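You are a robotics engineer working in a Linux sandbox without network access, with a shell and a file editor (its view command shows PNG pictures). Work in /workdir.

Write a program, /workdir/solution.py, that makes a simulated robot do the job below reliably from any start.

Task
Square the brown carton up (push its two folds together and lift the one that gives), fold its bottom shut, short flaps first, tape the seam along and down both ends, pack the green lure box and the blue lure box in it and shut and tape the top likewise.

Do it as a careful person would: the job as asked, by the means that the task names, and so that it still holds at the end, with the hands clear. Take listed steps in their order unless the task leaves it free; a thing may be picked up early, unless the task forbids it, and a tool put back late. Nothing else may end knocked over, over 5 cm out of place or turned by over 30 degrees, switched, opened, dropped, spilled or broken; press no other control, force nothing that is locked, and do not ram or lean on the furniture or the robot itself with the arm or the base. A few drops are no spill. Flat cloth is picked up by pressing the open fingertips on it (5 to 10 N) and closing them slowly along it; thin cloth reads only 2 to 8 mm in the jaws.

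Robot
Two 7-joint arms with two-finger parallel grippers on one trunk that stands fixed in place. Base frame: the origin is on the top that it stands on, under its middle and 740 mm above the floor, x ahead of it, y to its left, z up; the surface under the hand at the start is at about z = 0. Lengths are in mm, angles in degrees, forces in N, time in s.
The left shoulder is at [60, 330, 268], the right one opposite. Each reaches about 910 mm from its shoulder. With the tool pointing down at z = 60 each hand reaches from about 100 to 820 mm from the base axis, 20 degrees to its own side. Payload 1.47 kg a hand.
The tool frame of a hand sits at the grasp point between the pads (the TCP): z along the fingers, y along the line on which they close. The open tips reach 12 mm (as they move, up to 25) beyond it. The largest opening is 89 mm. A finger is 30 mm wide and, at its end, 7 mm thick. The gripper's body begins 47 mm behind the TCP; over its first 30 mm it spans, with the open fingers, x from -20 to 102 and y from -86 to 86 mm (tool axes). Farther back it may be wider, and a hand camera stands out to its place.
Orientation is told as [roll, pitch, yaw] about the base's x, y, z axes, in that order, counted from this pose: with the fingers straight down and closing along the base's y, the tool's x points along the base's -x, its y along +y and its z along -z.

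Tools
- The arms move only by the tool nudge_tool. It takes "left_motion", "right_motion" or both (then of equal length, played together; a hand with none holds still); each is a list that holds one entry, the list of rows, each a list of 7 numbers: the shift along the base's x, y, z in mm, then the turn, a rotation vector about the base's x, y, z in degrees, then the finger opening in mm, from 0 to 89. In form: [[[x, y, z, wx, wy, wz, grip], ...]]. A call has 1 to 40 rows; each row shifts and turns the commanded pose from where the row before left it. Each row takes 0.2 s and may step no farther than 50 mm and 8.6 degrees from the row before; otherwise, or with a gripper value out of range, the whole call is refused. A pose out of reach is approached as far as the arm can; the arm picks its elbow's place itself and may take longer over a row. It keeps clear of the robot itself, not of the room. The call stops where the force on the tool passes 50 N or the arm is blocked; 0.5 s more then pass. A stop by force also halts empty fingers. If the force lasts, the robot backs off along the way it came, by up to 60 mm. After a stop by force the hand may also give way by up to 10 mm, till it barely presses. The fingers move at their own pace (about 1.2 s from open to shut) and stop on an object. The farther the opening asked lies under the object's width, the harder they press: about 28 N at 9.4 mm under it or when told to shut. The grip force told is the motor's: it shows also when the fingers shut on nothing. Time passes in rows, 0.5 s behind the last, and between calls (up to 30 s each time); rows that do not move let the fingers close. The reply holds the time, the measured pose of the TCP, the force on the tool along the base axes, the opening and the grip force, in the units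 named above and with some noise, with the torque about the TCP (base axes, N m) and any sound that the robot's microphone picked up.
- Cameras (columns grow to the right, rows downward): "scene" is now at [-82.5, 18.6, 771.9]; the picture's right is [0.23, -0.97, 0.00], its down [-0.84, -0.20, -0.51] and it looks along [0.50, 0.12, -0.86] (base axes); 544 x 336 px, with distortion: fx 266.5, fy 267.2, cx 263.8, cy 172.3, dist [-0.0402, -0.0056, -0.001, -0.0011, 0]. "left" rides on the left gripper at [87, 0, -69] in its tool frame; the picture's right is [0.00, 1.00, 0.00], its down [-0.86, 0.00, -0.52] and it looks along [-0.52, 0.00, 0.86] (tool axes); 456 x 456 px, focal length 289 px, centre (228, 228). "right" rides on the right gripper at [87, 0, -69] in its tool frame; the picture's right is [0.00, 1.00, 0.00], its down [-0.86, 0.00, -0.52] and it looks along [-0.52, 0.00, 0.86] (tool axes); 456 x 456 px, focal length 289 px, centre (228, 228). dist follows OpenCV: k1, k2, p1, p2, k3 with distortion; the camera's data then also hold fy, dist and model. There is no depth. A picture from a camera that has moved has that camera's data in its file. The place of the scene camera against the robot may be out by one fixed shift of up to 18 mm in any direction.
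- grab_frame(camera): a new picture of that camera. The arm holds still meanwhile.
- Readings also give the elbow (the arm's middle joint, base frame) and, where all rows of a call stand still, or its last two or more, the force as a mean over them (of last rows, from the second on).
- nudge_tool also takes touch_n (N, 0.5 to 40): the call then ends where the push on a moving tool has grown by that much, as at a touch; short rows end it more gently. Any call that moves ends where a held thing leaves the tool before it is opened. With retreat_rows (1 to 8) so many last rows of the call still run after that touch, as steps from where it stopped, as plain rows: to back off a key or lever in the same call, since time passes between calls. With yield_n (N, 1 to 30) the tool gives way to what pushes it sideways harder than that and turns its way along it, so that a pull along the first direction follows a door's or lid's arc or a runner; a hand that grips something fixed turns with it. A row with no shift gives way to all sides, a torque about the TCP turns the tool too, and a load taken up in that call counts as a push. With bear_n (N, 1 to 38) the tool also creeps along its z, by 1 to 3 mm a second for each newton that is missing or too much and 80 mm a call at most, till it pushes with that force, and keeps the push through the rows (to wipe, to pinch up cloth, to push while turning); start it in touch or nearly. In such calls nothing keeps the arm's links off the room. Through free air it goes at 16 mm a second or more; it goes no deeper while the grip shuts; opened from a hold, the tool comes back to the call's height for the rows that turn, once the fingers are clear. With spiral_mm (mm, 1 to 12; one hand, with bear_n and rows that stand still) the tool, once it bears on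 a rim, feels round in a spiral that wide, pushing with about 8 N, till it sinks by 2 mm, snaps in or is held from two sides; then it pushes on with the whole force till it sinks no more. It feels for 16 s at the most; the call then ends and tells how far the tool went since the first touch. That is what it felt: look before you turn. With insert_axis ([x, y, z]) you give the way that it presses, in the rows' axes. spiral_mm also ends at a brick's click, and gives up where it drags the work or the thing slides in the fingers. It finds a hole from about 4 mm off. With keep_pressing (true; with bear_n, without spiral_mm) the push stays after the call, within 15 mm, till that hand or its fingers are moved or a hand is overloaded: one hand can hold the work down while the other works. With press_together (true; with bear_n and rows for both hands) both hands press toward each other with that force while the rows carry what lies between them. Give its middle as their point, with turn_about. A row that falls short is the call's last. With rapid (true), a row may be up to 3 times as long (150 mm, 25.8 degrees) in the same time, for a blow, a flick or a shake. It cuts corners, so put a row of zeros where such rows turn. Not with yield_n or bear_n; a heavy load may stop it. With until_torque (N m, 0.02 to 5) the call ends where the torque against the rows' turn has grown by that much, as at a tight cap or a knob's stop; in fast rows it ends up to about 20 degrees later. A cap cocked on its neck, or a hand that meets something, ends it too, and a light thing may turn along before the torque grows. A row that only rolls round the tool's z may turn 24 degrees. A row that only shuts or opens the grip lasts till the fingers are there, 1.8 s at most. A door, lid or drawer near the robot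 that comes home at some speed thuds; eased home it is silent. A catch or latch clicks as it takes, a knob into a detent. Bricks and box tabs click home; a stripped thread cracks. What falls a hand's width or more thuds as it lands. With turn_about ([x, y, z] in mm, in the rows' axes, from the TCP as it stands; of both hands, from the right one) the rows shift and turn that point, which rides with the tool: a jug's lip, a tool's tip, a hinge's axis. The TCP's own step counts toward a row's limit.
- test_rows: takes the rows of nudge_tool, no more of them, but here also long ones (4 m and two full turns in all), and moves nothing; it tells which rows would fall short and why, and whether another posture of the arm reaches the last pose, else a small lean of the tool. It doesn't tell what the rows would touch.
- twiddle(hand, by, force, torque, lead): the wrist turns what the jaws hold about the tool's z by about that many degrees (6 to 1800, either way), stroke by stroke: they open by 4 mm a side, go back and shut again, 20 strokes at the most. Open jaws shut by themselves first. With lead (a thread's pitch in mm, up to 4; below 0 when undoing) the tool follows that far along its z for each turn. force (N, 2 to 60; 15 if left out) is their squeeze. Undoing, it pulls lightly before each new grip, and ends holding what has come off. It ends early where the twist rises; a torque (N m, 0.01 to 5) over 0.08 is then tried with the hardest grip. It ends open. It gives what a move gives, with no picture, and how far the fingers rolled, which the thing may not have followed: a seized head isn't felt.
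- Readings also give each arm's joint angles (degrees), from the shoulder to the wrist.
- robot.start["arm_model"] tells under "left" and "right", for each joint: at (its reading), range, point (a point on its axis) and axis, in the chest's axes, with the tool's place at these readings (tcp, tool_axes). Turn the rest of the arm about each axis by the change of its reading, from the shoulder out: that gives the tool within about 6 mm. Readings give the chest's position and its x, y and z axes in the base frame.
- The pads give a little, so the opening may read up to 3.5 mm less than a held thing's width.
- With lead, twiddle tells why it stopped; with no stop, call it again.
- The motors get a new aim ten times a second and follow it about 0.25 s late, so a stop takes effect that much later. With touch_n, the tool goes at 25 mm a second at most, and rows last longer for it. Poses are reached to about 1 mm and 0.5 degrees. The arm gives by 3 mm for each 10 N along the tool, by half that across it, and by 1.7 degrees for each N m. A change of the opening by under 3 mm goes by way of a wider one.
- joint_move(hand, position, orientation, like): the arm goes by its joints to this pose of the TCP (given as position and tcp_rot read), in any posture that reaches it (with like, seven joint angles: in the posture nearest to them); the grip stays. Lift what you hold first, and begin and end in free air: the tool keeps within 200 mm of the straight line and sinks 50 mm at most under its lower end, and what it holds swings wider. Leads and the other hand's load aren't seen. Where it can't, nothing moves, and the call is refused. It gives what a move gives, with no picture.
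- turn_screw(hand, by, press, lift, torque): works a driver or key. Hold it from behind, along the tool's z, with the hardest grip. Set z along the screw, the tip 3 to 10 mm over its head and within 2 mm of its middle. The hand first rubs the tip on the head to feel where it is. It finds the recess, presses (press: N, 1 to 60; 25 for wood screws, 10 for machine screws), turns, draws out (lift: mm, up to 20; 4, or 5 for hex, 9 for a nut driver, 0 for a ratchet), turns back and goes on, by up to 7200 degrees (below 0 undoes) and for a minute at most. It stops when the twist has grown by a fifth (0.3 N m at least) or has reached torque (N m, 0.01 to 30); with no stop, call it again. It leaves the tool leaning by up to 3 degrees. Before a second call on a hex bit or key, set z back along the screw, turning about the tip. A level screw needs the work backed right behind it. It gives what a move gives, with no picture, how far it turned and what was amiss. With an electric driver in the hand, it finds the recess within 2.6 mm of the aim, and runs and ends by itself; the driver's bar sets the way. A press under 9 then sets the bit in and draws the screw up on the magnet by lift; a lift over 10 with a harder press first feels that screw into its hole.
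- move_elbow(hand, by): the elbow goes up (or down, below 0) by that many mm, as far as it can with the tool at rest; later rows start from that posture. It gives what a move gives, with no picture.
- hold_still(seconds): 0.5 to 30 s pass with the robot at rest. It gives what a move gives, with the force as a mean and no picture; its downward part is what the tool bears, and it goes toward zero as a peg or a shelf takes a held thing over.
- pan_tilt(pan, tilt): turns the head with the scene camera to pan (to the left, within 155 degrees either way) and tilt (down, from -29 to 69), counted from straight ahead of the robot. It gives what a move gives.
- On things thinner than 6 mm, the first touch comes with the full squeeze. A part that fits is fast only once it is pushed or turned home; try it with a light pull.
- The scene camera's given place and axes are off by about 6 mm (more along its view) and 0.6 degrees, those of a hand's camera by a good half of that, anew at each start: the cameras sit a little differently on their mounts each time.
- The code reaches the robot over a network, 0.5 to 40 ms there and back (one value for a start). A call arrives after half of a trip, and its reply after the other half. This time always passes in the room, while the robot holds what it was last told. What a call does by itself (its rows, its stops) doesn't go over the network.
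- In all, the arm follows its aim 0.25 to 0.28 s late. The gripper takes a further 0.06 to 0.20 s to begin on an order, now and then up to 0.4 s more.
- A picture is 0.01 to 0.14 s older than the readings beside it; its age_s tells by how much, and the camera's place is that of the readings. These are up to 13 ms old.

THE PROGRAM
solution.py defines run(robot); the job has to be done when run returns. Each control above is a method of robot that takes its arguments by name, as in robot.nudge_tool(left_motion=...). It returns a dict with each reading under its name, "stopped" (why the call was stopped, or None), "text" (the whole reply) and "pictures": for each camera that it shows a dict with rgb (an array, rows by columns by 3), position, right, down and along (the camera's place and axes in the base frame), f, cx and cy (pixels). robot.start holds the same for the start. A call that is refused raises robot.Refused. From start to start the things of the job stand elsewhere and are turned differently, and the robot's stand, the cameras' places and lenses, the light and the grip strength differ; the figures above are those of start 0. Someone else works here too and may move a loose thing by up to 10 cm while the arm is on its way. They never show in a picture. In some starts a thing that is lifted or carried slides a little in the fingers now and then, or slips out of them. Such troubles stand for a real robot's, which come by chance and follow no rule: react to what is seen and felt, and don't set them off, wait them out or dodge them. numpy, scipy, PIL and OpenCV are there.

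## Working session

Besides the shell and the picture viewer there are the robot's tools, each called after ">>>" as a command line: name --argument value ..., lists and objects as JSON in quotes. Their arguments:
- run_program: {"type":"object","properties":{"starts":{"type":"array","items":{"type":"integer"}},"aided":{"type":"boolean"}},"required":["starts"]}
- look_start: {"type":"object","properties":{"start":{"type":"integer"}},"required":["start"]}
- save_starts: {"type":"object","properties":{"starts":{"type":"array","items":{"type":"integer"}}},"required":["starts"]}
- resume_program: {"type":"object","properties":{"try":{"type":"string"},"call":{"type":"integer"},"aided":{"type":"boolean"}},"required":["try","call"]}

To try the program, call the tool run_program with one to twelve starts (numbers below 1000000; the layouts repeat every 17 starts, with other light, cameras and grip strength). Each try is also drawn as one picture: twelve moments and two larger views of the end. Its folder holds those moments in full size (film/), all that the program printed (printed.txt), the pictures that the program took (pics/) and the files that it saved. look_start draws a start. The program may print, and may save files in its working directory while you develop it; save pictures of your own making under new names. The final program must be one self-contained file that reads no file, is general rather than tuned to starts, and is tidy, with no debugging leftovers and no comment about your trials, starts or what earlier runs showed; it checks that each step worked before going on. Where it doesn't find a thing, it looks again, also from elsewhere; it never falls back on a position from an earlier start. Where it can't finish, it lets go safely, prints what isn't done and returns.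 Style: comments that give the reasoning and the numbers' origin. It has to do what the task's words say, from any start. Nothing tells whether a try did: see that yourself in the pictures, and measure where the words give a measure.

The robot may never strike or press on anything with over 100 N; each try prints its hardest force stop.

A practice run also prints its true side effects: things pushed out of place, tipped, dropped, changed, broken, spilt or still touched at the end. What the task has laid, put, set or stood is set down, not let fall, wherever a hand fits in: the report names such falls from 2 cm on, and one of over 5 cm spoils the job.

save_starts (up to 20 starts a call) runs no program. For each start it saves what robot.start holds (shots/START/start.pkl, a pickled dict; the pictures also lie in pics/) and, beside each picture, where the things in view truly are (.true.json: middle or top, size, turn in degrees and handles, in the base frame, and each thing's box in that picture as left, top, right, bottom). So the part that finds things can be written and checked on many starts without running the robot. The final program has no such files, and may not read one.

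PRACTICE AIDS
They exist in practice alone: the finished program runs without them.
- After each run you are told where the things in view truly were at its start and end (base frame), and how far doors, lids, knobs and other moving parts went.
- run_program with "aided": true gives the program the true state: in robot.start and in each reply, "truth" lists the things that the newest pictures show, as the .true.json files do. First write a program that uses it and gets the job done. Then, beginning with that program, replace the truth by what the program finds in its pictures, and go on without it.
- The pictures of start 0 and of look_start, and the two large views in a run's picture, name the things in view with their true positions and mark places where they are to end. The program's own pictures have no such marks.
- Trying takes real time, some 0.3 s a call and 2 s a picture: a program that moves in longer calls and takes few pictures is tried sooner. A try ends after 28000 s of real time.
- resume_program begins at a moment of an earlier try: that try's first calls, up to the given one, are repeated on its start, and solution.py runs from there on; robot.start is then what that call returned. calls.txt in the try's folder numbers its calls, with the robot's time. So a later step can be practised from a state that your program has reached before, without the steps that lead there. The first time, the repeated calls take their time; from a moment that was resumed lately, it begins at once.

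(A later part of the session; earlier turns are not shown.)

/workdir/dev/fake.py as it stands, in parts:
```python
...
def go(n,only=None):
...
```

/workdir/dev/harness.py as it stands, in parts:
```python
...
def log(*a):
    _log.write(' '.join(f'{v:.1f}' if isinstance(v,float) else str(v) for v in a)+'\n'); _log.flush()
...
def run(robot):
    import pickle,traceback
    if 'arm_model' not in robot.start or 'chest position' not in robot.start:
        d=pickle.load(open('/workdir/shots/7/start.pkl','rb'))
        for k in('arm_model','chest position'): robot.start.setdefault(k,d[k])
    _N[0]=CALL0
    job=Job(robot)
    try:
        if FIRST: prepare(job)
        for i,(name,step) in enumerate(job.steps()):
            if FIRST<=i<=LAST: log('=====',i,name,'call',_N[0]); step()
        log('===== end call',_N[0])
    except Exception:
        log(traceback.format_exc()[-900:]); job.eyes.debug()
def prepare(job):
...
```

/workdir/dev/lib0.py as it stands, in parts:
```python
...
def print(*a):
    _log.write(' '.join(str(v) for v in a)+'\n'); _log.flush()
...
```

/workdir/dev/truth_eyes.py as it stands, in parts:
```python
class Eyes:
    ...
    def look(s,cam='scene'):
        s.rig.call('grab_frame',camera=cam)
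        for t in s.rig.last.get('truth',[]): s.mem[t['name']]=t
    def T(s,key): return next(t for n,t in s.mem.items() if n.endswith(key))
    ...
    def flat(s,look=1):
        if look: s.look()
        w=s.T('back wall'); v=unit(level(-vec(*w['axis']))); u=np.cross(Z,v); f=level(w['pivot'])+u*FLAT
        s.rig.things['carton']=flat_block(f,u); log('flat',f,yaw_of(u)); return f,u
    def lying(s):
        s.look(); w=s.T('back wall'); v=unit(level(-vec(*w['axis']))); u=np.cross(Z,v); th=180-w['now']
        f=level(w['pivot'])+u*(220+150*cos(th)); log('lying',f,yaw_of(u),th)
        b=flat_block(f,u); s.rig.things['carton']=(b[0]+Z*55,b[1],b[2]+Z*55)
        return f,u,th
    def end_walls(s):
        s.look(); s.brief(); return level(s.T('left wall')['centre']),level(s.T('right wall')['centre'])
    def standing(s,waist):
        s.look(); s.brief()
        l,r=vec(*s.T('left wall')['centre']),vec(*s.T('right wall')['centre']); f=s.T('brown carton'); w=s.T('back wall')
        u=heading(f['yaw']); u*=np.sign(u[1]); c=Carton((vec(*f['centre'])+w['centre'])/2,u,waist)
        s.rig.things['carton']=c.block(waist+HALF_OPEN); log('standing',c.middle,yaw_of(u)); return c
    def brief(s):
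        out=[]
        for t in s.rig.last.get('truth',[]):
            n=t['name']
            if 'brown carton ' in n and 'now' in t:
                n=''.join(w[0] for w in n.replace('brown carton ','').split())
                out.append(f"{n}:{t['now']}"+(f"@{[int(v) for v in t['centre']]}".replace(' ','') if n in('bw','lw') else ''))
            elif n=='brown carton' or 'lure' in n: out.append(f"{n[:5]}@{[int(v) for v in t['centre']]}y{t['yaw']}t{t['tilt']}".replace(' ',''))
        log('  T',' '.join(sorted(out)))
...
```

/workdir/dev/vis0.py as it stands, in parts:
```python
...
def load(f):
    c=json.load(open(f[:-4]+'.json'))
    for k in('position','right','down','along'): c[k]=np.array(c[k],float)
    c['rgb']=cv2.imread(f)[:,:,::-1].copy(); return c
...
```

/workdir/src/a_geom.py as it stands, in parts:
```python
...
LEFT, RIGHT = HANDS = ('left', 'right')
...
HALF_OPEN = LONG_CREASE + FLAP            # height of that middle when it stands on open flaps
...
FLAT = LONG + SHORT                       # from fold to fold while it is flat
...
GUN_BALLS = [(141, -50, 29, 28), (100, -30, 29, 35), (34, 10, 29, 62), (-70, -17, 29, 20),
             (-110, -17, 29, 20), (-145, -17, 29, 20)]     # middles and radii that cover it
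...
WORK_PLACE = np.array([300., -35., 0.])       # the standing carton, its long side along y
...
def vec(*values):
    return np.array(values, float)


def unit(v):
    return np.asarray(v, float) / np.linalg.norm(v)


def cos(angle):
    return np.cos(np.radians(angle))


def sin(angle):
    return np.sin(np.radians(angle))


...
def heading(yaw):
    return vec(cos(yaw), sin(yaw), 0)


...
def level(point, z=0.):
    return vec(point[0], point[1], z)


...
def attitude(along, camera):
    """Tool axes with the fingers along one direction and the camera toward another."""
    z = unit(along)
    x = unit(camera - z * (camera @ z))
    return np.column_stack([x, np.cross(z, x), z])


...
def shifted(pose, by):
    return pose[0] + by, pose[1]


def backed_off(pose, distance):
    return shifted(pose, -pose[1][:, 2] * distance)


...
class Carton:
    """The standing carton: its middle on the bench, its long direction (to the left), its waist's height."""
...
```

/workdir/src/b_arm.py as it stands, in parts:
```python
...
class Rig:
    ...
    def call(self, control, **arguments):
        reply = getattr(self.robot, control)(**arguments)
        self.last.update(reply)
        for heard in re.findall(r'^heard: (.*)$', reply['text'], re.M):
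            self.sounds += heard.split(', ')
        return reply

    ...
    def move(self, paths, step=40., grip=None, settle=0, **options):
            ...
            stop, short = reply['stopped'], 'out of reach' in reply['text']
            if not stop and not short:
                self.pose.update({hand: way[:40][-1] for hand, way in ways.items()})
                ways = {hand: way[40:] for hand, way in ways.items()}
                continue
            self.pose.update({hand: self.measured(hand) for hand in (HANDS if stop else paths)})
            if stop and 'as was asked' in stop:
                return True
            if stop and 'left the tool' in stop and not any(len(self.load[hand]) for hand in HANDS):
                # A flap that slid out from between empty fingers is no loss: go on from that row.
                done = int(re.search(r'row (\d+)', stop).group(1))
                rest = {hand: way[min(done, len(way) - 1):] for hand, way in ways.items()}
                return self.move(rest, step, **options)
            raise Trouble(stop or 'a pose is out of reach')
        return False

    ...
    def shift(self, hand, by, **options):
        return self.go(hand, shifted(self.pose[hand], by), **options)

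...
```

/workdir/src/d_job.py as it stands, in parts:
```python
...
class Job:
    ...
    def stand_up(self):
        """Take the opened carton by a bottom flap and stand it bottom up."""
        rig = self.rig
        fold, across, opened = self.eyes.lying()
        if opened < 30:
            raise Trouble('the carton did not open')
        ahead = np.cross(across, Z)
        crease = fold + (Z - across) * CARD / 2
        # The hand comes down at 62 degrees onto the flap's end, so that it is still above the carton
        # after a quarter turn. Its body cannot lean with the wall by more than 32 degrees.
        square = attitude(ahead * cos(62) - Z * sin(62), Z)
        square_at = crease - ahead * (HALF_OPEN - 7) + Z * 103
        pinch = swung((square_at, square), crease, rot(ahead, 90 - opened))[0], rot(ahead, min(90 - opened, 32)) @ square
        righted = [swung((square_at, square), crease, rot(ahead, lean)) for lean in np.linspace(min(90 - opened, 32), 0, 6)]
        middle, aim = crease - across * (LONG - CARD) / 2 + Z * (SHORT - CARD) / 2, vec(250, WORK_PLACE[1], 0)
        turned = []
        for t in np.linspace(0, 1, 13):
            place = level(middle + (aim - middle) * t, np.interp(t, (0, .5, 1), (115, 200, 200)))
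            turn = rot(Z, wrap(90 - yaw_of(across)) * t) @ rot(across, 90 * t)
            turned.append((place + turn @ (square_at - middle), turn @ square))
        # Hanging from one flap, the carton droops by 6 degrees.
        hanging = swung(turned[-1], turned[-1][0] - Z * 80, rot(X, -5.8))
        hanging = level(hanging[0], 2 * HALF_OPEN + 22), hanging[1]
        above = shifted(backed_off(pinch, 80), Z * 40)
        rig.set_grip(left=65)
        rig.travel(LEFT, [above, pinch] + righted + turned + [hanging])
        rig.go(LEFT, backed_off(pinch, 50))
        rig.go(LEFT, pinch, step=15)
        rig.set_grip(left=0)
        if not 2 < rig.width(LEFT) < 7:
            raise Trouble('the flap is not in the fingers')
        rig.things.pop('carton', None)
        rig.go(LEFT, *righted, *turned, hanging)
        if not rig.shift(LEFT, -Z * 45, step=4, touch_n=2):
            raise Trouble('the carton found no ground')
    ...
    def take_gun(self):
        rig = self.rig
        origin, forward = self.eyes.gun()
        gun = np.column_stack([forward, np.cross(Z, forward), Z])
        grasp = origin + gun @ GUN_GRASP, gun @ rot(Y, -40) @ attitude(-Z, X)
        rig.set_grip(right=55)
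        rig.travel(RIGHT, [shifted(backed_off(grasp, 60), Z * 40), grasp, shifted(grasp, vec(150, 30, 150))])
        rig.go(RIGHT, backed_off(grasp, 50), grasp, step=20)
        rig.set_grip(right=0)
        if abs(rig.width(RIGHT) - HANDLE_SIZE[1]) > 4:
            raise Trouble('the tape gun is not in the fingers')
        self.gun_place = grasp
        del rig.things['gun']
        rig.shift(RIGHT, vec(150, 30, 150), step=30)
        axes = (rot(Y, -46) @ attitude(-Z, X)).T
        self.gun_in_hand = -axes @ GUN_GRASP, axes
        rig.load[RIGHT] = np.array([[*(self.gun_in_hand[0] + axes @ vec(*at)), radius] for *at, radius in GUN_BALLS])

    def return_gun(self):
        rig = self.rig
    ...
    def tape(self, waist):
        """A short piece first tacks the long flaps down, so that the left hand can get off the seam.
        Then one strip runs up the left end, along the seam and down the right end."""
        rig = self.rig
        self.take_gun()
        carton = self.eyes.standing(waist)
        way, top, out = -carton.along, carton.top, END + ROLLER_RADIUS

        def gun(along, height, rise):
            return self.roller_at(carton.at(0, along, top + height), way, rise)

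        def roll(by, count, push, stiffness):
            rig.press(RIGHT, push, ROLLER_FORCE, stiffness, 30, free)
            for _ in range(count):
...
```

View /workdir/v/a.png

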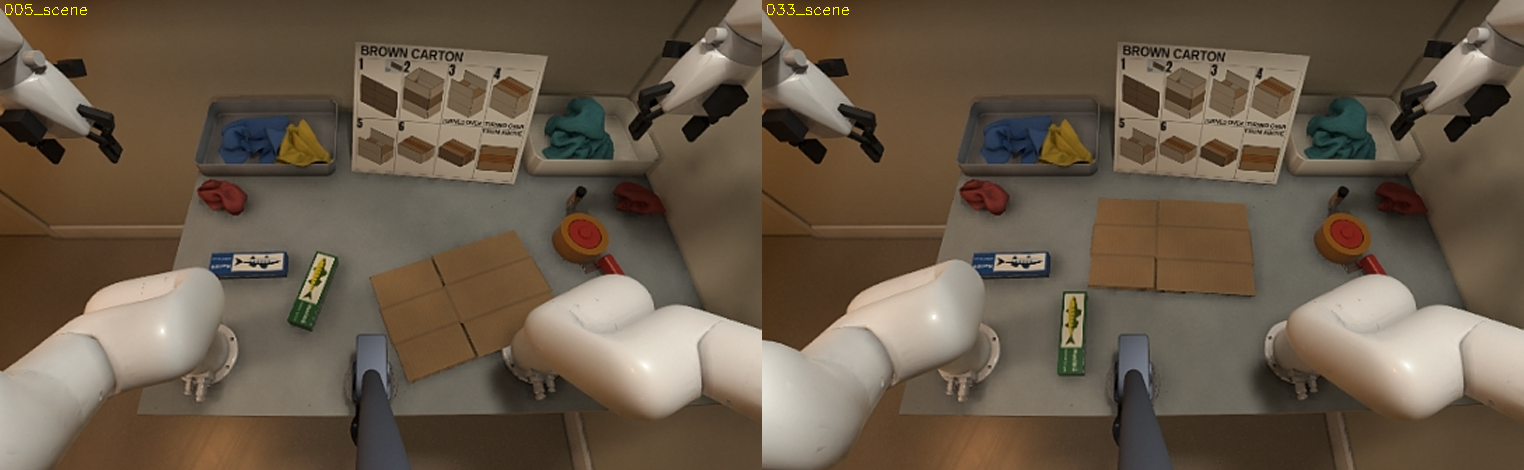

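```bash
cd /workdir/dev; python3 - <<'E'
s=open('truth_eyes.py').read()
s=s.replace("""        s.rig.call('grab_frame',camera=cam)
""","""        s.rig.call('grab_frame',camera=cam); s.mem={k:v for k,v in s.mem.items() if 'carton' not in k}
""")
s=s.replace("""w=s.T('back wall'); v=unit(level(-vec(*w['axis']))); u=np.cross(Z,v); f=level(w['pivot'])+u*FLAT""","""w=s.T('inside'); u=heading(w['yaw']+180); f=level(w['top'])+np.cross(u,Z)*41+u*110""")
s=s.replace("""s.look(); w=s.T('back wall'); v=unit(level(-vec(*w['axis']))); u=np.cross(Z,v); th=180-w['now']
        f=level(w['pivot'])+u*(220+150*cos(th)); log""","""f,u=s.flat(); th=s.theta()
        log""")
s=s.replace("""    def end_walls(s):
        s.look(); s.brief(); return level(s.T('left wall')['centre']),level(s.T('right wall')['centre'])""","""    def theta(s):
        for k,f in (('back wall',lambda a:180-a),('left wall',lambda a:a),('right wall',lambda a:a)):
            for n,t in s.mem.items():
                if n.endswith(k): return f(t['now'])
    def end_walls(s):
        s.look(); s.brief(); w=s.T('inside'); u=heading(w['yaw']); u*=np.sign(u[1]); a=np.cross(u,Z); th=s.theta()
        f=level(w['top'])-a*77; d=(a*sin(th)-u*cos(th))*77
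        return f+u*112+d,f-u*112+d""")
s=s.replace("""        l,r=vec(*s.T('left wall')['centre']),vec(*s.T('right wall')['centre']); f=s.T('brown carton'); w=s.T('back wall')
        u=heading(f['yaw']); u*=np.sign(u[1]); c=Carton((vec(*f['centre'])+w['centre'])/2,u,waist)""","""        f=s.T('inside'); u=heading(f['yaw']); u*=np.sign(u[1]); c=Carton(f['top'],u,waist)""")
s=s.replace("""            elif n=='brown carton' or""","""            elif 'inside' in n: out.append(f"in@{t['top']}y{t['yaw']}".replace(' ',''))
            elif n=='brown carton' or""")
open('truth_eyes.py','w').write(s)
E
./b 2 99 26; grep -n "" ../runs/046_start7/calls.txt | sed -n 24,28p
```

```text
ok
24:24 36.7 s nudge_tool
25:25 38.0 s nudge_tool
26:26 40.4 s joint_move
27:27 40.4 s grab_frame
28:28 43.7 s joint_move
```

>>> resume_program --try "046_start7" --call 26 --aided true

```text
start 7: the program ran to its end; ended at 129 s after 32 calls; force stops 0; side effects: order carton left bottom is still touched; order carton back bottom is still touched; picture: runs/047_start7/film.png
truly, at the start (base frame, mm): green lure box middle [192.0, 120.0, 16.0], turned 162.0 degrees; brown carton inside top [113.0, -149.0, 79.0], turned -72.0 degrees; blue lure box middle [249.0, 267.0, 16.0], turned 92.0 degrees; carton leaflet middle [596.0, -173.0, 133.0], turned -96.0 degrees; brown carton back top flap middle [272.0, -254.0, 11.0], turned to 0.0 degrees (shut 90.0, open 0.0); yellow wiping cloth middle [581.0, 176.0, 22.0]; brown carton back wall middle [195.0, -280.0, 11.0], turned to 178.0 degrees (shut 90.0, open 0.0); brown carton front top flap middle [225.0, -112.0, 2.0], turned to 0.0 degrees (shut 90.0, open 0.0); brown carton left top flap middle [210.0, -80.0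, 8.0], turned to 0.0 degrees (shut 90.0, open 0.0); red sock middle [437.0, 363.0, 22.0]; red tape gun middle [275.0, -505.0, 29.0], turned 17.0 degrees; washing basket middle [622.0, 264.0, 25.0], turned -90.0 degrees; brown carton back bottom flap middle [118.0, -305.0, 11.0], turned to 0.0 degrees (shut 90.0, open 0.0); brown carton left wall middle [137.0, -104.0, 8.0], turned to 2.0 degrees (shut 90.0, open 0.0); blue wiping cloth middle [623.0, 319.0, 21.0]
truly, at the end (base frame, mm): green lure box middle [100.0, 120.0, 16.0], turned -180.0 degrees; brown carton inside top [299.0, 7.0, 79.0], turned -100.0 degrees; blue lure box middle [249.0, 267.0, 16.0], turned 92.0 degrees; brown carton left bottom flap middle [270.0, 72.0, 59.0], turned to 2.6 degrees (shut 90.0, open 0.0); brown carton front bottom flap middle [255.0, 14.0, 2.0], turned to 0.2 degrees (shut 90.0, open 0.0); brown carton left wall middle [346.0, 59.0, 60.0], turned to 47.1 degrees (shut 90.0, open 0.0); brown carton back bottom flap middle [237.0, -86.0, 114.0], turned to 1.5 degrees (shut 90.0, open 0.0); brown carton back wall middle [317.0, -100.0, 116.0], turned to 132.9 degrees (shut 90.0, open 0.0); brown carton right bottom flap middle [230.0, -146.0, 57.0], turned to -0.0 degrees (shut 90.0, open 0.0); brown carton left top flap middle [422.0, 45.0, 60.0], turned to 0.3 degrees (shut 90.0, open 0.0); brown carton front top flap middle [415.0, -15.0, 3.0], turned to 0.5 degrees (shut 90.0, open 0.0); brown carton back top flap middle [397.0, -115.0, 116.0], turned to 0.0 degrees (shut 90.0, open 0.0); red tape gun middle [275.0, -505.0, 29.0], turned 17.0 degrees; red sock middle [421.0, -670.0, 24.0]; red sock middle [437.0, 363.0, 22.0]; yellow wiping cloth middle [581.0, 176.0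, 22.0]
truly, parts that move: brown carton back top flap turns from 90 (shut) to 0 (open) degrees: 0 at the start, 0 to 0 on the way, 0 at the end; brown carton back wall turns from 90 (shut) to 0 (open) degrees: 178 at the start, 69.5 to 178 on the way, 132.9 at the end; brown carton front top flap turns from 90 (shut) to 0 (open) degrees: 0 at the start, 0 to 0.5 on the way, 0.5 at the end; brown carton left top flap turns from 90 (shut) to 0 (open) degrees: 0 at the start, 0 to 0.4 on the way, 0.3 at the end; brown carton back bottom flap turns from 90 (shut) to 0 (open) degrees: 0 at the start, 0 to 1.5 on the way, 1.5 at the end; brown carton left wall turns from 90 (shut) to 0 (open) degrees: 2 at the start, 2 to 110.5 on the way, 47.1 at the end; brown carton left bottom flap turns from 90 (shut) to 0 (open) degrees: 0 at the start, 0 to 2.6 on the way, 2.6 at the end; brown carton front bottom flap turns from 90 (shut) to 0 (open) degrees: 0 at the start, 0 to 1.2 on the way, 0.2 at the end
```

```bash
cd /workdir/dev; W=170 ./pr | tail -70
```

```text
/workdir/runs/047_start7
===== 2 slide the carton into place call 27
flat [325.6  91.9   0. ] 86.0
#29 42s joint L [317 -38 135] F[ 0.2  0.3 -0.4] w89.0 q[ 24   3  31 129  -2  47 -36]   
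#30 43s nudge L [316 -37  33] F[ 0.2 -0.1  0.6] w89.0   
#31 45s nudge L [318 -37  24] F[-0.8  0.1  0.9] w89.0 {'touch_n': 3} STOP row 5 (left hand): the force on the tool changed by as much as w 
#32 47s nudge L [320 -28  24] F[-1.4 -3.2  7.8] w88.9 {'bear_n': 8}  
#33 49s nudge L [322 -25 138] F[-0.7  1.5 -0.1] w89.1   
#34 50s joint L [300 450 330] F[-0.3 -0.1 -0.2] w89.1 q[-22 -41  -3 135  -1  86 -24]   
flat [327.7  99.7   0. ] 87.0
===== 3 square the carton up call 35
flat [327.7  99.7   0. ] 87.0
#37 52s nudge L [300 450 330] F[0.5 0.2 1.1] w0.1 R [ 340 -480  339] F[ 0.1 -0.9 -0.2] w0.1   
#38 56s joint L [329 128 156] F[-0.1  0.1 -0.1] w0.1 q[-23 -38  56 148  38  60  92]   
#39 59s joint R [ 306 -296  156] F[0.7 0.  0.5] w0.1 q[ 52 -52 -40 161 -36  69 133]   
#40 61s nudge L [330 124  26] F[ 0.5 -1.   0.2] w0.1 R [ 308 -296   27] F[-0.2  0.2  0.7] w0.1   
#41 62s nudge L [328 114  26] F[ 0.4 -0.2 -0.4] w0.1   
#42 64s nudge R [ 309 -282   26] F[-0.1 -0.6  0.5] w0.1 {'touch_n': 8} STOP row 7 (right hand): the force on the tool changed by as much as  
#43 66s nudge R [ 308 -271   26] F[ -1.5 -23.7   5.5] w0.1   
#44 71s nudge R [ 310 -216  144] F[-1.4 -2.9 -0.1] w0.1   
#45 73s nudge L [329 125  29] F[ 0.3  0.2 -0.9] w0.1   
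#46 76s nudge R [ 316 -117  164] F[-0.7 -8.6  4.3] w0.1   
#47 107s hold_   
#48 112s nudge R [ 309 -258   97] F[-0.1 -0.3  0.3] w0.1   
#49 114s nudge L [327 158 198] F[ 0.1 -0.8  0. ] w0.1 R [ 306 -308  267] F[-0.3  0.   0.7] w0.1   
#50 117s joint R [ 340 -481  340] F[ 0.3 -0.1  0.3] w0.1 q[ 43 -52 -43 124 -32  97   8]   
#51 120s joint L [300 450 330] F[-0.3 -0.3  0.2] w0.1 q[-32 -41   4 135   2  86 -29]   
===== 4 stand it bottom up call 51
flat [326.7  96.7   0. ] 87.0
lying [326.7  96.7   0. ] 87.0 58.7
#53 122s nudge L [300 450 330] F[0.6 0.2 0.4] w65.4   
#54 125s joint L [172  12 190] F[-0.5 -0.9 -1.2] w65.4 q[ 56  -2  33 129 -28  83  90]   
#55 126s nudge L [188  26 128] F[-0.1 -1.4  0.4] w65.4   
#56 128s nudge L [212  48  90] F[-0.3  0.2  0. ] w65.4   
#57 129s nudge L [213  49  91] F[1.1 2.1 5.4] w7.7   
Traceback (most recent call last):
  File "solution.py", line 1061, in run
    if FIRST<=i<=LAST: log('=====',i,name,'call',_N[0]); step()
                                                         ~~~~^^
  File "solution.py", line 748, in stand_up
    raise Trouble('the flap is not in the fingers')
<run_path>.Trouble: the flap is not in the fingers

  T bbf:1.5 blue@[249,267,16]y92.0t0 btf:0.0 bw:132.9@[317,-100,116] fbf:0.2 ftf:0.5 green@[100,120,16]y-180.0t0 in@[299.0,7.0,79.0]y-100.0 lbf:2.6 ltf:0.3 lw:47.1@[346,5
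```

```bash
cd /workdir; ls runs/047_start7/film; python3 - <<'E'
import cv2
a=cv2.imread('/workdir/runs/047_start7/film.png'); print(a.shape); h=a.shape[0]; cv2.imwrite('/workdir/v/a.png',a[int(h*.55):])
E
```

```text
00_0s.png
01_13s.png
02_24s.png
03_36s.png
04_40s.png
05_50s.png
06_61s.png
07_71s.png
08_107s.png
09_120s.png
10_128s.png
11_129s.png
(1000, 1280, 3)
```

View /workdir/v/a.png

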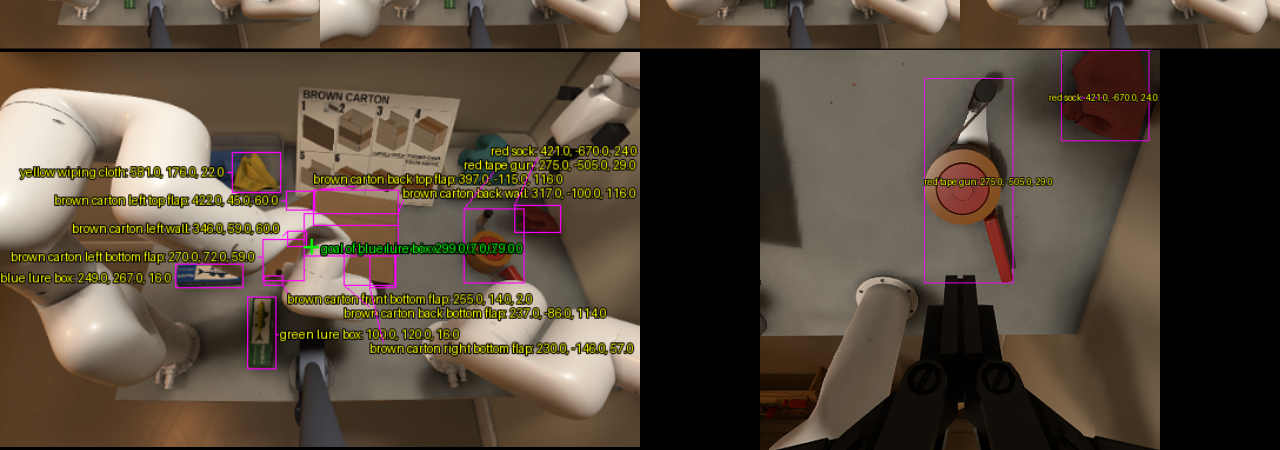

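```bash
cd /workdir/dev; python3 - <<'E'
s=open('../src/d_job.py').read()
s=s.replace("square = attitude(ahead * cos(62) - Z * sin(62), Z)","square = attitude(ahead * cos(59) - Z * sin(59), Z)").replace("comes down at 62","comes down at 59")
s=s.replace("square_at = crease - ahead * (HALF_OPEN - 7) + Z * 103","square_at = crease - ahead * (HALF_OPEN - 2) + Z * 100")
s=s.replace("above = shifted(backed_off(pinch, 80), Z * 40)","above = shifted(backed_off(pinch, 55), vec(5, 10, 40))").replace("rig.go(LEFT, backed_off(pinch, 50))","rig.go(LEFT, backed_off(pinch, 40))")
open('../src/d_job.py','w').write(s)
s=open('truth_eyes.py').read()
s=s.replace("np.cross(u,Z)*41+","np.cross(u,Z)*39.3+")
open('truth_eyes.py','w').write(s)
E
ONLY=0,1,2,3,4,5 python3 fake.py 7 -v -w| grep -v jm; ./b 4 99 51
```

```text
7 0 look over the bench sim 8 cpu 0.4 {'arms': 178, 'room': 45, 'limit': 33}  
7 1 make room sim 25 cpu 1.4 {'arms': 406, 'room': 60, 'limit': 9, 'jump': 29}  
7 2 slide the carton into place sim 41 cpu 0.8 {'arms': 184, 'room': 39, 'limit': 32, 'jump': 33}  
7 3 square the carton up sim 111 cpu 1.5 {'jump': 25, 'arms': 187, 'room': 34, 'limit': 14}  
7 4 stand it bottom up sim 125 cpu 0.8 {'jump': 30, 'arms': 226, 'room': 13, 'limit': 5}  
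7 5 set it square sim 170 cpu 1.1 {'jump': 34, 'arms': 65, 'room': 21, 'limit': 25}  
ok
```

>>> resume_program --try "047_start7" --call 51 --aided true

```text
start 7: the program ran to its end; ended at 282 s after 74 calls; force stops 0; side effects: tape gun is still touched; picture: runs/048_start7/film.png
truly, at the start (base frame, mm): green lure box middle [192.0, 120.0, 16.0], turned 162.0 degrees; brown carton inside top [113.0, -149.0, 79.0], turned -72.0 degrees; blue lure box middle [249.0, 267.0, 16.0], turned 92.0 degrees; carton leaflet middle [596.0, -173.0, 133.0], turned -96.0 degrees; brown carton back top flap middle [272.0, -254.0, 11.0], turned to 0.0 degrees (shut 90.0, open 0.0); yellow wiping cloth middle [581.0, 176.0, 22.0]; brown carton back wall middle [195.0, -280.0, 11.0], turned to 178.0 degrees (shut 90.0, open 0.0); brown carton front top flap middle [225.0, -112.0, 2.0], turned to 0.0 degrees (shut 90.0, open 0.0); brown carton left top flap middle [210.0, -80.0, 8.0], turned to 0.0 degrees (shut 90.0, open 0.0); red sock middle [437.0, 363.0, 22.0]; red tape gun middle [275.0, -505.0, 29.0], turned 17.0 degrees; washing basket middle [622.0, 264.0, 25.0], turned -90.0 degrees; brown carton back bottom flap middle [118.0, -305.0, 11.0], turned to 0.0 degrees (shut 90.0, open 0.0); brown carton left wall middle [137.0, -104.0, 8.0], turned to 2.0 degrees (shut 90.0, open 0.0); blue wiping cloth middle [623.0, 319.0, 21.0]
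truly, at the end (base frame, mm): brown carton middle [226.0, -32.0, 119.0], turned -89.0 degrees; green lure box middle [100.0, 120.0, 16.0], turned -180.0 degrees; brown carton inside top [302.0, -30.0, 156.0], turned -89.0 degrees; blue lure box middle [249.0, 267.0, 16.0], turned 92.0 degrees; brown carton left bottom flap middle [301.0, 43.0, 158.0], turned to 90.2 degrees (shut 90.0, open 0.0); red tape gun middle [309.0, -276.0, 375.0], turned 93.0 degrees; brown carton front bottom flap middle [264.0, -31.0, 162.0], turned to 90.3 degrees (shut 90.0, open 0.0); brown carton back bottom flap middle [341.0, -30.0, 162.0], turned to 90.3 degrees (shut 90.0, open 0.0); brown carton left wall middle [301.0, 81.0, 119.0], turned to 89.9 degrees (shut 90.0, open 0.0); brown carton back wall middle [379.0, -29.0, 119.0], turned to 90.1 degrees (shut 90.0, open 0.0); brown carton right bottom flap middle [304.0, -104.0, 158.0], turned to 90.3 degrees (shut 90.0, open 0.0); brown carton left top flap middle [301.0, 81.0, 42.0], turned to 0.3 degrees (shut 90.0, open 0.0); brown carton front top flap middle [226.0, -32.0, 38.0], turned to 0.5 degrees (shut 90.0, open 0.0); brown carton back top flap middle [378.0, -29.0, 38.0], turned to 1.2 degrees (shut 90.0, open 0.0); yellow wiping cloth middle [581.0, 176.0, 22.0]; carton leaflet middle [596.0, -173.0, 133.0], turned -96.0 degrees
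truly, parts that move: brown carton back top flap turns from 90 (shut) to 0 (open) degrees: 0 at the start, 0 to 3.7 on the way, 1.2 at the end; brown carton back wall turns from 90 (shut) to 0 (open) degrees: 178 at the start, 49 to 178 on the way, 90.1 at the end; brown carton front top flap turns from 90 (shut) to 0 (open) degrees: 0 at the start, -2 to 1 on the way, 0.5 at the end; brown carton left top flap turns from 90 (shut) to 0 (open) degrees: 0 at the start, 0 to 0.4 on the way, 0.3 at the end; brown carton back bottom flap turns from 90 (shut) to 0 (open) degrees: 0 at the start, -0.9 to 90.3 on the way, 90.3 at the end; brown carton left wall turns from 90 (shut) to 0 (open) degrees: 2 at the start, 2 to 131 on the way, 89.9 at the end; brown carton right top flap turns from 90 (shut) to 0 (open) degrees: -0 at the start, -0 to -0 on the way, -0 at the end; brown carton right wall turns from 90 (shut) to 0 (open) degrees: 2 at the start, 2 to 131 on the way, 89.9 at the end
```

```bash
cd /workdir/dev; W=190 ./pr | tail -100
```

```text
/workdir/runs/048_start7
===== 4 stand it bottom up call 52
flat [326.   95.8   0. ] 87.0
lying [326.   95.8   0. ] 87.0 58.9
#54 122s nudge L [300 450 330] F[-0.2  0.2  0.3] w65.2   
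#55 125s joint L [181  35 167] F[-0.1 -0.1  0.2] w65.2 q[ 41  -7  48 137 -29  76  90]   
#56 126s nudge L [185  33 118] F[-0.1 -0.1 -0.2] w65.2   
#57 127s nudge L [205  50  88] F[-0.9  0.4  0.4] w65.2   
#58 129s nudge L [206  52  91] F[0.  4.2 7.8] w5.1   
#59 134s nudge L [278  83 263] F[-0.4 -0.1 -0.3] w3.7   
#60 135s nudge L [277  83 246] F[-0.7  0.  -0.6] w3.7 {'touch_n': 2} STOP row 6 (left hand): the force on the tool changed by as much as w 
===== 5 set it square call 60
  T bbf:-0.9 blue@[249,267,16]y92.0t0 brown@[204,-31,120]y-72.0t88 btf:0.0 bw:108.3@[358,-30,124] fbf:1.2 ftf:1.0 green@[100,120,16]y-180.0t0 in@[276.0,-8.0,159.0]y-72.0 lbf:-5.6 ltf:0.3 lw:
#62 137s nudge R [ 340 -480  340] F[ 0.1 -0.3  0.3] w88.6   
#63 140s joint R [ 314 -139  315] F[-0.1  0.1 -0.3] w88.6 q[ 88 -42 -36 130 -23  86  61]   
#64 142s nudge R [ 315 -138  225] F[-0.2 -0.3  0.4] w88.6   
#65 144s nudge R [ 315 -138  225] F[ 0.2 -0.6  0.1] w3.5   
#66 149s nudge L [334  58 246] F[-1.5 -0.1 -1.1] w3.7 R [ 157 -119  227] F[ 1.8  0.6 -1.1] w3.5   
#67 170s hold_   
#68 173s nudge L [331  84 246] F[-0.7  0.  -1.5] w3.7 R [ 300 -147  224] F[-0.6 -0.2 -1.6] w3.5   
#69 175s nudge L [331  84 246] F[ 0.7  0.1 -0.3] w49.9 R [ 300 -147  224] F[-0.5 -0.5 -0.6] w49.5   
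#70 176s nudge L [353  82 346] F[ 0.5 -0.1 -0.2] w49.9 R [ 300 -147  325] F[ 0.   0.2 -0.2] w49.5   
#71 178s joint R [ 340 -480  341] F[ 0.8  0.4 -0.5] w49.5 q[ 23 -41 -34 126 -22  89  -3]   
#72 180s joint L [246  62 357] F[-0.3 -0.7  1.4] w49.9 q[ 38  -4  -7 108  32 114  -4]   
#73 182s joint L [300 450 330] F[ 0.  -0.4 -0.1] w49.9 q[-21 -41  -3 135  -2  86 -24]   
===== 6 fold the bottom call 73
  T blue@[249,267,16]y92.0t0 brown@[226,-32,119]y-88.0t90 green@[100,120,16]y-180.0t0 in@[303.0,-30.0,156.0]y-88.0 lbf:-1.3 lw:89.4@[300,81,119] rbf:0.3 rw:89.4
standing [303. -30.   0.] 92.0
#75 184s nudge L [300 450 330] F[-0.7 -0.3 -0.3] w0.1 R [ 340 -480  340] F[ 0.   0.9 -1. ] w0.1   
#76 187s joint R [ 308 -184  301] F[-0.4 -1.3  1.1] w0.1 q[ 23 -42  -1 142  10  76 108]   
#77 190s joint L [297 124 301] F[ 0.2  0.5 -0.1] w0.1 q[-17 -50  34 138  37  86  95]   
#78 196s nudge L [301  43 142] F[ 0.9 -3.9  1.2] w0.1 R [ 306 -104  143] F[0.  2.6 2.4] w0.1   
#79 200s hold_   
#80 203s nudge L [298  85 306] F[0.2 1.  1.1] w0.1 R [ 307 -145  303] F[ 0.  -0.5 -0.3] w0.1   
#81 206s joint R [ 340 -481  340] F[ 0.2  0.3 -0.7] w0.1 q[ 15 -38 -30 126 -17  87  -8]   
#82 209s joint L [300 450 330] F[ 0.3  0.5 -0.3] w0.1 q[-16 -42  -6 135  -4  86 -21]   
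  T blue@[249,267,16]y92.0t0 brown@[226,-30,119]y-89.0t90 green@[100,120,16]y-180.0t0 in@[302.0,-29.0,156.0]y-89.0 lbf:85.4 lw:89.0@[301,82,119] rbf:85.7 rw:89.0
standing [302. -29.   0.] 91.0
#84 210s nudge L [300 450 330] F[0.2 0.7 0.4] w60.6 R [ 340 -480  340] F[ 0.1  0.8 -0.4] w60.0   
#85 213s joint R [421 -27 298] F[0.3 0.  0.3] w60.0 q[ 89  15 -62  93  19  92  24]   
#86 216s joint L [184 -30 298] F[ 0.  -0.4  1.4] w60.6 q[  51  -24   23  128   -4   69 -104]   
#87 220s nudge L [267 -31 197] F[-4.2 -1.3  3.4] w60.6 R [337 -28 197] F[4.2 1.2 2.2] w60.5   
#88 223s hold_   
#89 226s nudge L [200 -31 318] F[ 0.3  0.9 -0.4] w60.1 R [404 -28 317] F[-0.7 -0.5 -1.1] w60.0   
#90 229s joint R [ 242 -440  203] F[ 0.9 -0.1 -0.3] w60.0 q[ 28   3 -57 127  -1 107  -6]   
#91 231s joint R [ 340 -480  340] F[0.  0.  0.1] w60.0 q[ -3 -33 -17 127  -9  84 -17]   
#92 234s joint L [301 450 330] F[0.1 0.1 0.4] w60.1 q[-15 -41  -7 135  -4  86 -21]   
===== 7 tape the bottom call 92
#94 235s nudge R [ 340 -480  340] F[ 0.3  0.1 -1.8] w54.9   
#95 238s joint R [ 195 -547  118] F[0.2 0.3 0.3] w54.9 q[ -80  -25   -7  166   42   59 -132]   
#96 240s nudge R [ 233 -535   32] F[0.1 0.  0.3] w54.9   
#97 241s nudge R [ 233 -535   32] F[1.1 0.  0.5] w22.0   
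#98 243s nudge R [ 383 -505  182] F[-0.9 -0.7 -3.4] w22.0   
  T blue@[249,267,16]y92.0t0 brown@[225,-32,119]y-89.0t90 green@[100,120,16]y-180.0t0 in@[302.0,-31.0,156.0]y-89.0 lbf:86.2 lw:89.8@[300,81,119] rbf:86.2 rtf:-0.0 rw:89.8
standing [302. -31.   0.] 91.0
#100 244s nudge L [300 450 330] F[ 0.7 -0.2 -0.5] w89.0   
#101 248s joint L [301  37 290] F[-0.3 -0.7 -0.1] w89.0 q[-13 -41  44 133  41  76 105]   
#102 250s nudge L [300  38 223] F[-0.3  0.   0.1] w89.0   
#103 251s nudge L [300  39 220] F[0.7 0.2 2.9] w79.8   
#104 252s nudge L [300  40 215] F[ 0.2 -0.9  2.5] w65.8   
#105 253s nudge L [300  41 211] F[-0.2 -1.2  6.8] w56.3   
#106 254s nudge L [300  41 201] F[-0.3 -1.6  9.2] w51.0   
#107 256s nudge L [301  40 195] F[-0.5  1.9 10.4] w51.0   
#108 257s nudge L [301  40 190] F[-0.5  2.1  9.7] w52.0   
#109 258s nudge L [302  40 188] F[-1.6  1.3 16. ] w52.8   
#110 259s nudge L [303  40 187] F[-1.1  1.2 20.3] w53.7   
#111 260s nudge L [303  40 187] F[-2.5  3.9 24.7] w54.4   
  T bbf:90.3 blue@[249,267,16]y92.0t0 brown@[228,-32,119]y-89.0t90 btf:3.3 bw:90.1@[382,-30,119] fbf:90.3 ftf:-1.5 green@[100,120,16]y-180.0t0 in@[305.0,-31.0,156.0]y-89.0 lbf:90.0 ltf:0.3 l
#113 264s joint R [ 262 -521  573] F[-0.5 -0.2 -4.4] w22.0 q[-13 -45 -33 104  22  94 -28]   
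#114 266s joint R [ 308 -213  413] F[ 0.3 -0.4 -3.3] w22.0 q[ 69 -18 -63 107  29 121   0]   
#115 268s nudge R [ 306 -150  345] F[-0.5 -1.6 -4.1] w22.0   
#116 269s nudge R [ 306 -151  346] F[ 0.8 -0.5 -4.4] w22.0   
#117 270s nudge R [ 308 -153  342] F[-0.8  0.4 -3. ] w22.0   
#118 272s nudge R [ 307 -153  339] F[-0.5 -0.7  0.4] w22.0  rip  
#119 273s nudge R [ 307 -152  337] F[ 0.  -1.9  3.6] w22.0   
#120 275s nudge R [ 308 -197  338] F[-0.4  0.7  0.3] w22.0  rip rip  
#121 276s nudge R [ 308 -198  336] F[-0.2 -1.2  2.6] w22.0   
#122 279s nudge R [ 310 -242  336] F[-0.6 -1.1  1.8] w22.0  rip  
#123 281s nudge R [ 311 -329  403] F[ 0.8 -0.6 -4.2] w22.0  snap  
#124 282s nudge L [300  40 205] F[-0.6  0.7 -0.6] w49.9  STOP row 3 (left hand): the held thing left the tool; the commanded p 
, self.fold_bottom), ('tape the bottom', lambda: self.tape(HALF_OPEN)),
                                                                       ~~~~~~~~~^^^^^^^^^^^
  File "solution.py", line 938, in tape
    rig.shift(LEFT, Z * 60, step=20)
    ~~~~~~~~~^^^^^^^^^^^^^^^^^^^^^^^
  File "solution.py", line 403, in shift
    return self.go(hand, shifted(self.pose[hand], by), **options)
           ~~~~~~~^^^^^^^^^^^^^^^^^^^^^^^^^^^^^^^^^^^^^^^^^^^^^^^
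  File "solution.py", line 400, in go
    return self.move({hand: list(poses)}, grip=None if grip is None else {hand: grip}, **options)
           ~~~~~~~~~^^^^^^^^^^^^^^^^^^^^^^^^^^^^^^^^^^^^^^^^^^^^^^^^^^^^^^^^^^^^^^^^^^^^^^^^^^^^^
  File "solution.py", line 396, in move
    raise Trouble(stop or 'a pose is out of reach')
<run_path>.Trouble: stopped in row 3 (left hand): the held thing left the tool; the commanded pose is now the measured one

  T bbf:90.3 blue@[249,267,16]y92.0t0 brown@[226,-32,119]y-89.0t90 btf:1.2 bw:90.1@[379,-29,119] fbf:90.3 ftf:0.5 green@[100,120,16]y-180.0t0 in@[302.0,-30.0,156.0]y-89.0 lbf:90.2 ltf:0.3 lw
```

```bash
cd /workdir/dev; python3 - <<'E'
s=open('../src/b_arm.py').read()
s=s.replace("""            if stop and 'left the tool' in stop and not any(len(self.load[hand]) for hand in HANDS):
                # A flap that slid out from between empty fingers is no loss: go on from that row.
                done = int(re.search(r'row (\\d+)', stop).group(1))
                rest = {hand: way[min(done, len(way) - 1):] for hand, way in ways.items()}
""","""            slipped = re.search(r'row (\\d+) \\((left|right) hand\\): the held thing left', stop or '')
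            if slipped and not len(self.load[slipped[2]]):
                # A flap that slid out from between empty fingers is no loss: go on from that row.
                rest = {hand: way[min(int(slipped[1]), len(way) - 1):] for hand, way in ways.items()}
""")
open('../src/b_arm.py','w').write(s)
s=open('truth_eyes.py').read()
s=s.replace("np.cross(u,Z)*39.3+u*110","np.cross(u,Z)*37+u*(110 if s.theta() is None or s.theta()<10 else 115.5)")
s=s.replace("""            if 'brown carton ' in n and 'now' in t:
""","""            if 'brown carton ' in n and 'now' in t:
                if 'left wall' in n or 'right wall' in n or (abs(t['now'])<4 and 'flap' in n): continue
""").replace("elif n=='brown carton' or 'lure' in n:","elif n=='brown carton' or ('lure' in n and np.linalg.norm(vec(*t['centre'])[:2]-WORK_PLACE[:2])<120):")
open('truth_eyes.py','w').write(s)
s=open('harness.py').read()
s=s.replace("log(traceback.format_exc()[-900:])","log(*[l for l in traceback.format_exc().split('\\n') if '~~' not in l and '^^' not in l and 'File' not in l][-7:])")
open('harness.py','w').write(s)
E
./b 7 99 92
```

```text
ok
```

>>> resume_program --try "048_start7" --call 92 --aided true

```text
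start 7: the program ran to its end; ended at 241 s after 10 calls; force stops 0; side effects: none; picture: runs/049_start7/film.png
truly, at the start (base frame, mm): green lure box middle [192.0, 120.0, 16.0], turned 162.0 degrees; brown carton inside top [113.0, -149.0, 79.0], turned -72.0 degrees; blue lure box middle [249.0, 267.0, 16.0], turned 92.0 degrees; carton leaflet middle [596.0, -173.0, 133.0], turned -96.0 degrees; brown carton back top flap middle [272.0, -254.0, 11.0], turned to 0.0 degrees (shut 90.0, open 0.0); yellow wiping cloth middle [581.0, 176.0, 22.0]; brown carton back wall middle [195.0, -280.0, 11.0], turned to 178.0 degrees (shut 90.0, open 0.0); brown carton front top flap middle [225.0, -112.0, 2.0], turned to 0.0 degrees (shut 90.0, open 0.0); brown carton left top flap middle [210.0, -80.0, 8.0], turned to 0.0 degrees (shut 90.0, open 0.0); red sock middle [437.0, 363.0, 22.0]; red tape gun middle [275.0, -505.0, 29.0], turned 17.0 degrees; washing basket middle [622.0, 264.0, 25.0], turned -90.0 degrees; brown carton back bottom flap middle [118.0, -305.0, 11.0], turned to 0.0 degrees (shut 90.0, open 0.0); brown carton left wall middle [137.0, -104.0, 8.0], turned to 2.0 degrees (shut 90.0, open 0.0); blue wiping cloth middle [623.0, 319.0, 21.0]
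truly, at the end (base frame, mm): brown carton middle [225.0, -32.0, 119.0], turned -89.0 degrees; green lure box middle [100.0, 120.0, 16.0], turned -180.0 degrees; blue lure box middle [249.0, 267.0, 16.0], turned 92.0 degrees; red tape gun middle [317.0, -512.0, 29.0], turned 21.0 degrees; red sock middle [421.0, -670.0, 24.0]; teal t-shirt middle [626.0, -579.0, 39.0]; shirt basket middle [622.0, -576.0, 35.0], turned -90.0 degrees; red sock middle [437.0, 363.0, 22.0]; brown carton right top flap middle [303.0, -143.0, 42.0], turned to -0.0 degrees (shut 90.0, open 0.0); carton leaflet middle [596.0, -173.0, 133.0], turned -96.0 degrees; brown carton right bottom flap middle [303.0, -105.0, 161.0], turned to 86.3 degrees (shut 90.0, open 0.0); brown carton left wall middle [300.0, 81.0, 119.0], turned to 89.8 degrees (shut 90.0, open 0.0); brown carton left bottom flap middle [300.0, 42.0, 161.0], turned to 86.3 degrees (shut 90.0, open 0.0)
truly, parts that move: brown carton back top flap turns from 90 (shut) to 0 (open) degrees: 0 at the start, 0 to 0.9 on the way, 0.9 at the end; brown carton back wall turns from 90 (shut) to 0 (open) degrees: 178 at the start, 49 to 178 on the way, 90.2 at the end; brown carton front top flap turns from 90 (shut) to 0 (open) degrees: 0 at the start, 0 to 0 on the way, 0 at the end; brown carton left top flap turns from 90 (shut) to 0 (open) degrees: 0 at the start, 0 to 0.3 on the way, 0.3 at the end; brown carton back bottom flap turns from 90 (shut) to 0 (open) degrees: 0 at the start, -1.2 to 75 on the way, 41.6 at the end; brown carton left wall turns from 90 (shut) to 0 (open) degrees: 2 at the start, 2 to 131 on the way, 89.8 at the end; brown carton right top flap turns from 90 (shut) to 0 (open) degrees: -0 at the start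, -0 to -0 on the way, -0 at the end; brown carton right bottom flap turns from 90 (shut) to 0 (open) degrees: -0 at the start, -2.3 to 146.7 on the way, 86.3 at the end
```

```bash
cd /workdir/dev; W=150 ./pr | sed -n '34,170p'
```

```text
(no output)
```

```bash
cd /workdir/dev; W=400 ./pr
```

```text
/workdir/runs/049_start7
===== 7 tape the bottom call 93
#95 232s nudge R [ 340 -480  340] F[ 0.9  0.3 -0.3] w54.8   
#96 235s joint R [ 195 -547  118] F[0.1 0.1 0.7] w54.8 q[ -80  -25   -7  166   42   59 -133]   
#97 237s nudge R [ 233 -535   32] F[-0.3  0.5 -0.1] w54.8   
#98 238s nudge R [ 233 -535   32] F[-0.1 -0.3  0. ] w22.4   
#99 240s nudge R [ 346 -511  147] F[ 0.  -1.   0.1] w0.0  STOP row 8 (right hand): the held thing left the tool; the commanded  
#100 241s nudge R [ 383 -505  180] F[-0.1  0.5  0.3] w0.0   
  T brown@[225,-32,119]y-89.0t90 lbf:86.3 rbf:86.3
    if FIRST<=i<=LAST: log('=====',i,name,'call',_N[0]); step()     ('fold the bottom', self.fold_bottom), ('tape the bottom', lambda: self.tape(HALF_OPEN)),     carton = self.eyes.standing(waist)     f=s.T('inside'); u=heading(f['yaw']); u*=np.sign(u[1]); c=Carton(f['top'],u,waist)     def T(s,key): return next(t for n,t in s.mem.items() if n.endswith(key)) StopIteration 
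  T brown@[225,-32,119]y-89.0t90 lbf:86.3 rbf:86.3
```

```bash
cd /workdir/dev; python3 - <<'E'
s=open('truth_eyes.py').read()
s=s.replace("""        f=s.T('inside'); u=heading(f['yaw']); u*=np.sign(u[1]); c=Carton(f['top'],u,waist)""","""        f=s.mem.get('brown carton inside') or s.T('brown carton'); u=heading(f['yaw']); u*=np.sign(u[1])
        c=Carton(f['top'] if 'top' in f else f['centre']+np.cross(u,Z)*77*np.sign(WORK_PLACE[0]-f['centre'][0]),u,waist)""")
open('truth_eyes.py','w').write(s)
s=open('../src/d_job.py').read()
s=s.replace("""        self.gun_place = grasp
        del rig.things['gun']
        rig.shift(RIGHT, vec(150, 30, 150), step=30)
""","""        if self.gun_place is None:
            self.gun_place = grasp
        del rig.things['gun']
""").replace("""for *at, radius in GUN_BALLS])
""","""for *at, radius in GUN_BALLS])
        rig.shift(RIGHT, vec(150, 30, 150), step=30)
""")
s=s.replace("""        self.take_gun()
        carton""","""        for _ in range(3):
            try:
                self.take_gun()
                break
            except Trouble:
                rig.load[RIGHT] = np.empty((0, 4))
                self.rest(RIGHT)
        carton""")
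open('../src/d_job.py','w').write(s)
E
./b 7 99 92
```

```text
ok
```

>>> resume_program --try "048_start7" --call 92 --aided true

```text
start 7: the program ran to its end; ended at 287 s after 40 calls; force stops 2, the hardest at 55 N; side effects: order carton back bottom is still touched; order carton front bottom is still touched; picture: runs/050_start7/film.png
truly, at the start (base frame, mm): green lure box middle [192.0, 120.0, 16.0], turned 162.0 degrees; brown carton inside top [113.0, -149.0, 79.0], turned -72.0 degrees; blue lure box middle [249.0, 267.0, 16.0], turned 92.0 degrees; carton leaflet middle [596.0, -173.0, 133.0], turned -96.0 degrees; brown carton back top flap middle [272.0, -254.0, 11.0], turned to 0.0 degrees (shut 90.0, open 0.0); yellow wiping cloth middle [581.0, 176.0, 22.0]; brown carton back wall middle [195.0, -280.0, 11.0], turned to 178.0 degrees (shut 90.0, open 0.0); brown carton front top flap middle [225.0, -112.0, 2.0], turned to 0.0 degrees (shut 90.0, open 0.0); brown carton left top flap middle [210.0, -80.0, 8.0], turned to 0.0 degrees (shut 90.0, open 0.0); red sock middle [437.0, 363.0, 22.0]; red tape gun middle [275.0, -505.0, 29.0], turned 17.0 degrees; washing basket middle [622.0, 264.0, 25.0], turned -90.0 degrees; brown carton back bottom flap middle [118.0, -305.0, 11.0], turned to 0.0 degrees (shut 90.0, open 0.0); brown carton left wall middle [137.0, -104.0, 8.0], turned to 2.0 degrees (shut 90.0, open 0.0); blue wiping cloth middle [623.0, 319.0, 21.0]
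truly, at the end (base frame, mm): brown carton middle [228.0, -33.0, 119.0], turned -89.0 degrees; green lure box middle [100.0, 120.0, 16.0], turned -180.0 degrees; brown carton inside top [304.0, -31.0, 156.0], turned -89.0 degrees; blue lure box middle [249.0, 267.0, 16.0], turned 92.0 degrees; brown carton left bottom flap middle [303.0, 42.0, 158.0], turned to 90.0 degrees (shut 90.0, open 0.0); brown carton back bottom flap middle [343.0, -31.0, 162.0], turned to 90.3 degrees (shut 90.0, open 0.0); brown carton front bottom flap middle [266.0, -32.0, 162.0], turned to 90.3 degrees (shut 90.0, open 0.0); brown carton back wall middle [381.0, -30.0, 119.0], turned to 90.0 degrees (shut 90.0, open 0.0); brown carton right bottom flap middle [305.0, -105.0, 158.0], turned to 90.0 degrees (shut 90.0, open 0.0); brown carton front top flap middle [227.0, -33.0, 38.0], turned to -1.2 degrees (shut 90.0, open 0.0); brown carton right wall middle [306.0, -143.0, 119.0], turned to 90.0 degrees (shut 90.0, open 0.0); yellow wiping cloth middle [581.0, 176.0, 22.0]; carton leaflet middle [596.0, -173.0, 133.0], turned -96.0 degrees; red tape gun middle [323.0, -372.0, 27.0], turned -70.0 degrees; red sock middle [437.0, 363.0, 22.0]; washing basket middle [622.0, 264.0, 25.0], turned -90.0 degrees
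truly, parts that move: brown carton back top flap turns from 90 (shut) to 0 (open) degrees: 0 at the start, 0 to 2.9 on the way, 2.9 at the end; brown carton back wall turns from 90 (shut) to 0 (open) degrees: 178 at the start, 90 to 178 on the way, 90 at the end; brown carton front top flap turns from 90 (shut) to 0 (open) degrees: 0 at the start, -1.2 to 0.9 on the way, -1.2 at the end; brown carton left top flap turns from 90 (shut) to 0 (open) degrees: 0 at the start, 0 to 0 on the way, 0 at the end; brown carton back bottom flap turns from 90 (shut) to 0 (open) degrees: 0 at the start, 0 to 90.3 on the way, 90.3 at the end; brown carton left wall turns from 90 (shut) to 0 (open) degrees: 2 at the start, 2 to 2 on the way, 2 at the end; brown carton right bottom flap turns from 90 (shut) to 0 (open) degrees: 86.3 at the start, 86.3 to 90 on the way, 90 at the end; brown carton left bottom flap turns from 90 (shut) to 0 (open) degrees: 86.3 at the start, 86.3 to 90 on the way, 90 at the end
```

```bash
cd /workdir/dev; W=150 ./pr | sed -n '1,9p;38,170p'
```

```text
/workdir/runs/050_start7
===== 7 tape the bottom call 93
#95 232s nudge R [ 340 -480  340] F[ 0.9  0.3 -0.3] w54.8   
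#96 235s joint R [ 195 -547  117] F[0.1 0.1 0.7] w54.8 q[ -80  -25   -7  166   42   59 -132]   
#97 237s nudge R [ 233 -535   32] F[-0.4 -0.5 -0.2] w54.8   
#98 239s nudge R [ 233 -535   32] F[ 0.4 -0.3 -0.2] w22.4   
#99 241s nudge R [ 346 -508  159] F[-3.6 -0.4 -4.6] w22.4  STOP row 8 (right hand): the force on the tool passed its limit at 55 
#100 243s joint R [ 341 -480  341] F[ 0.5 -0.2 -3.7] w22.4 q[-62 -35  24 126  13  86 -42]   
#102 244s nudge R [ 340 -480  340] F[0.2 0.6 0.6] w54.7  thud  
#131 287s nudge R [ 306 -154  317] F[-0.3  0.5  0.8] w54.7   
    if FIRST<=i<=LAST: log('=====',i,name,'call',_N[0]); step()     ('fold the bottom', self.fold_bottom), ('tape the bottom', lambda: self.tape(HALF_
  T bbf:90.3 brown@[228,-33,119]y-89.0t90 bw:90.0@[381,-30,119] fbf:90.3 in@[304.0,-31.0,156.0]y-89.0 lbf:90.0 rbf:90.0
```

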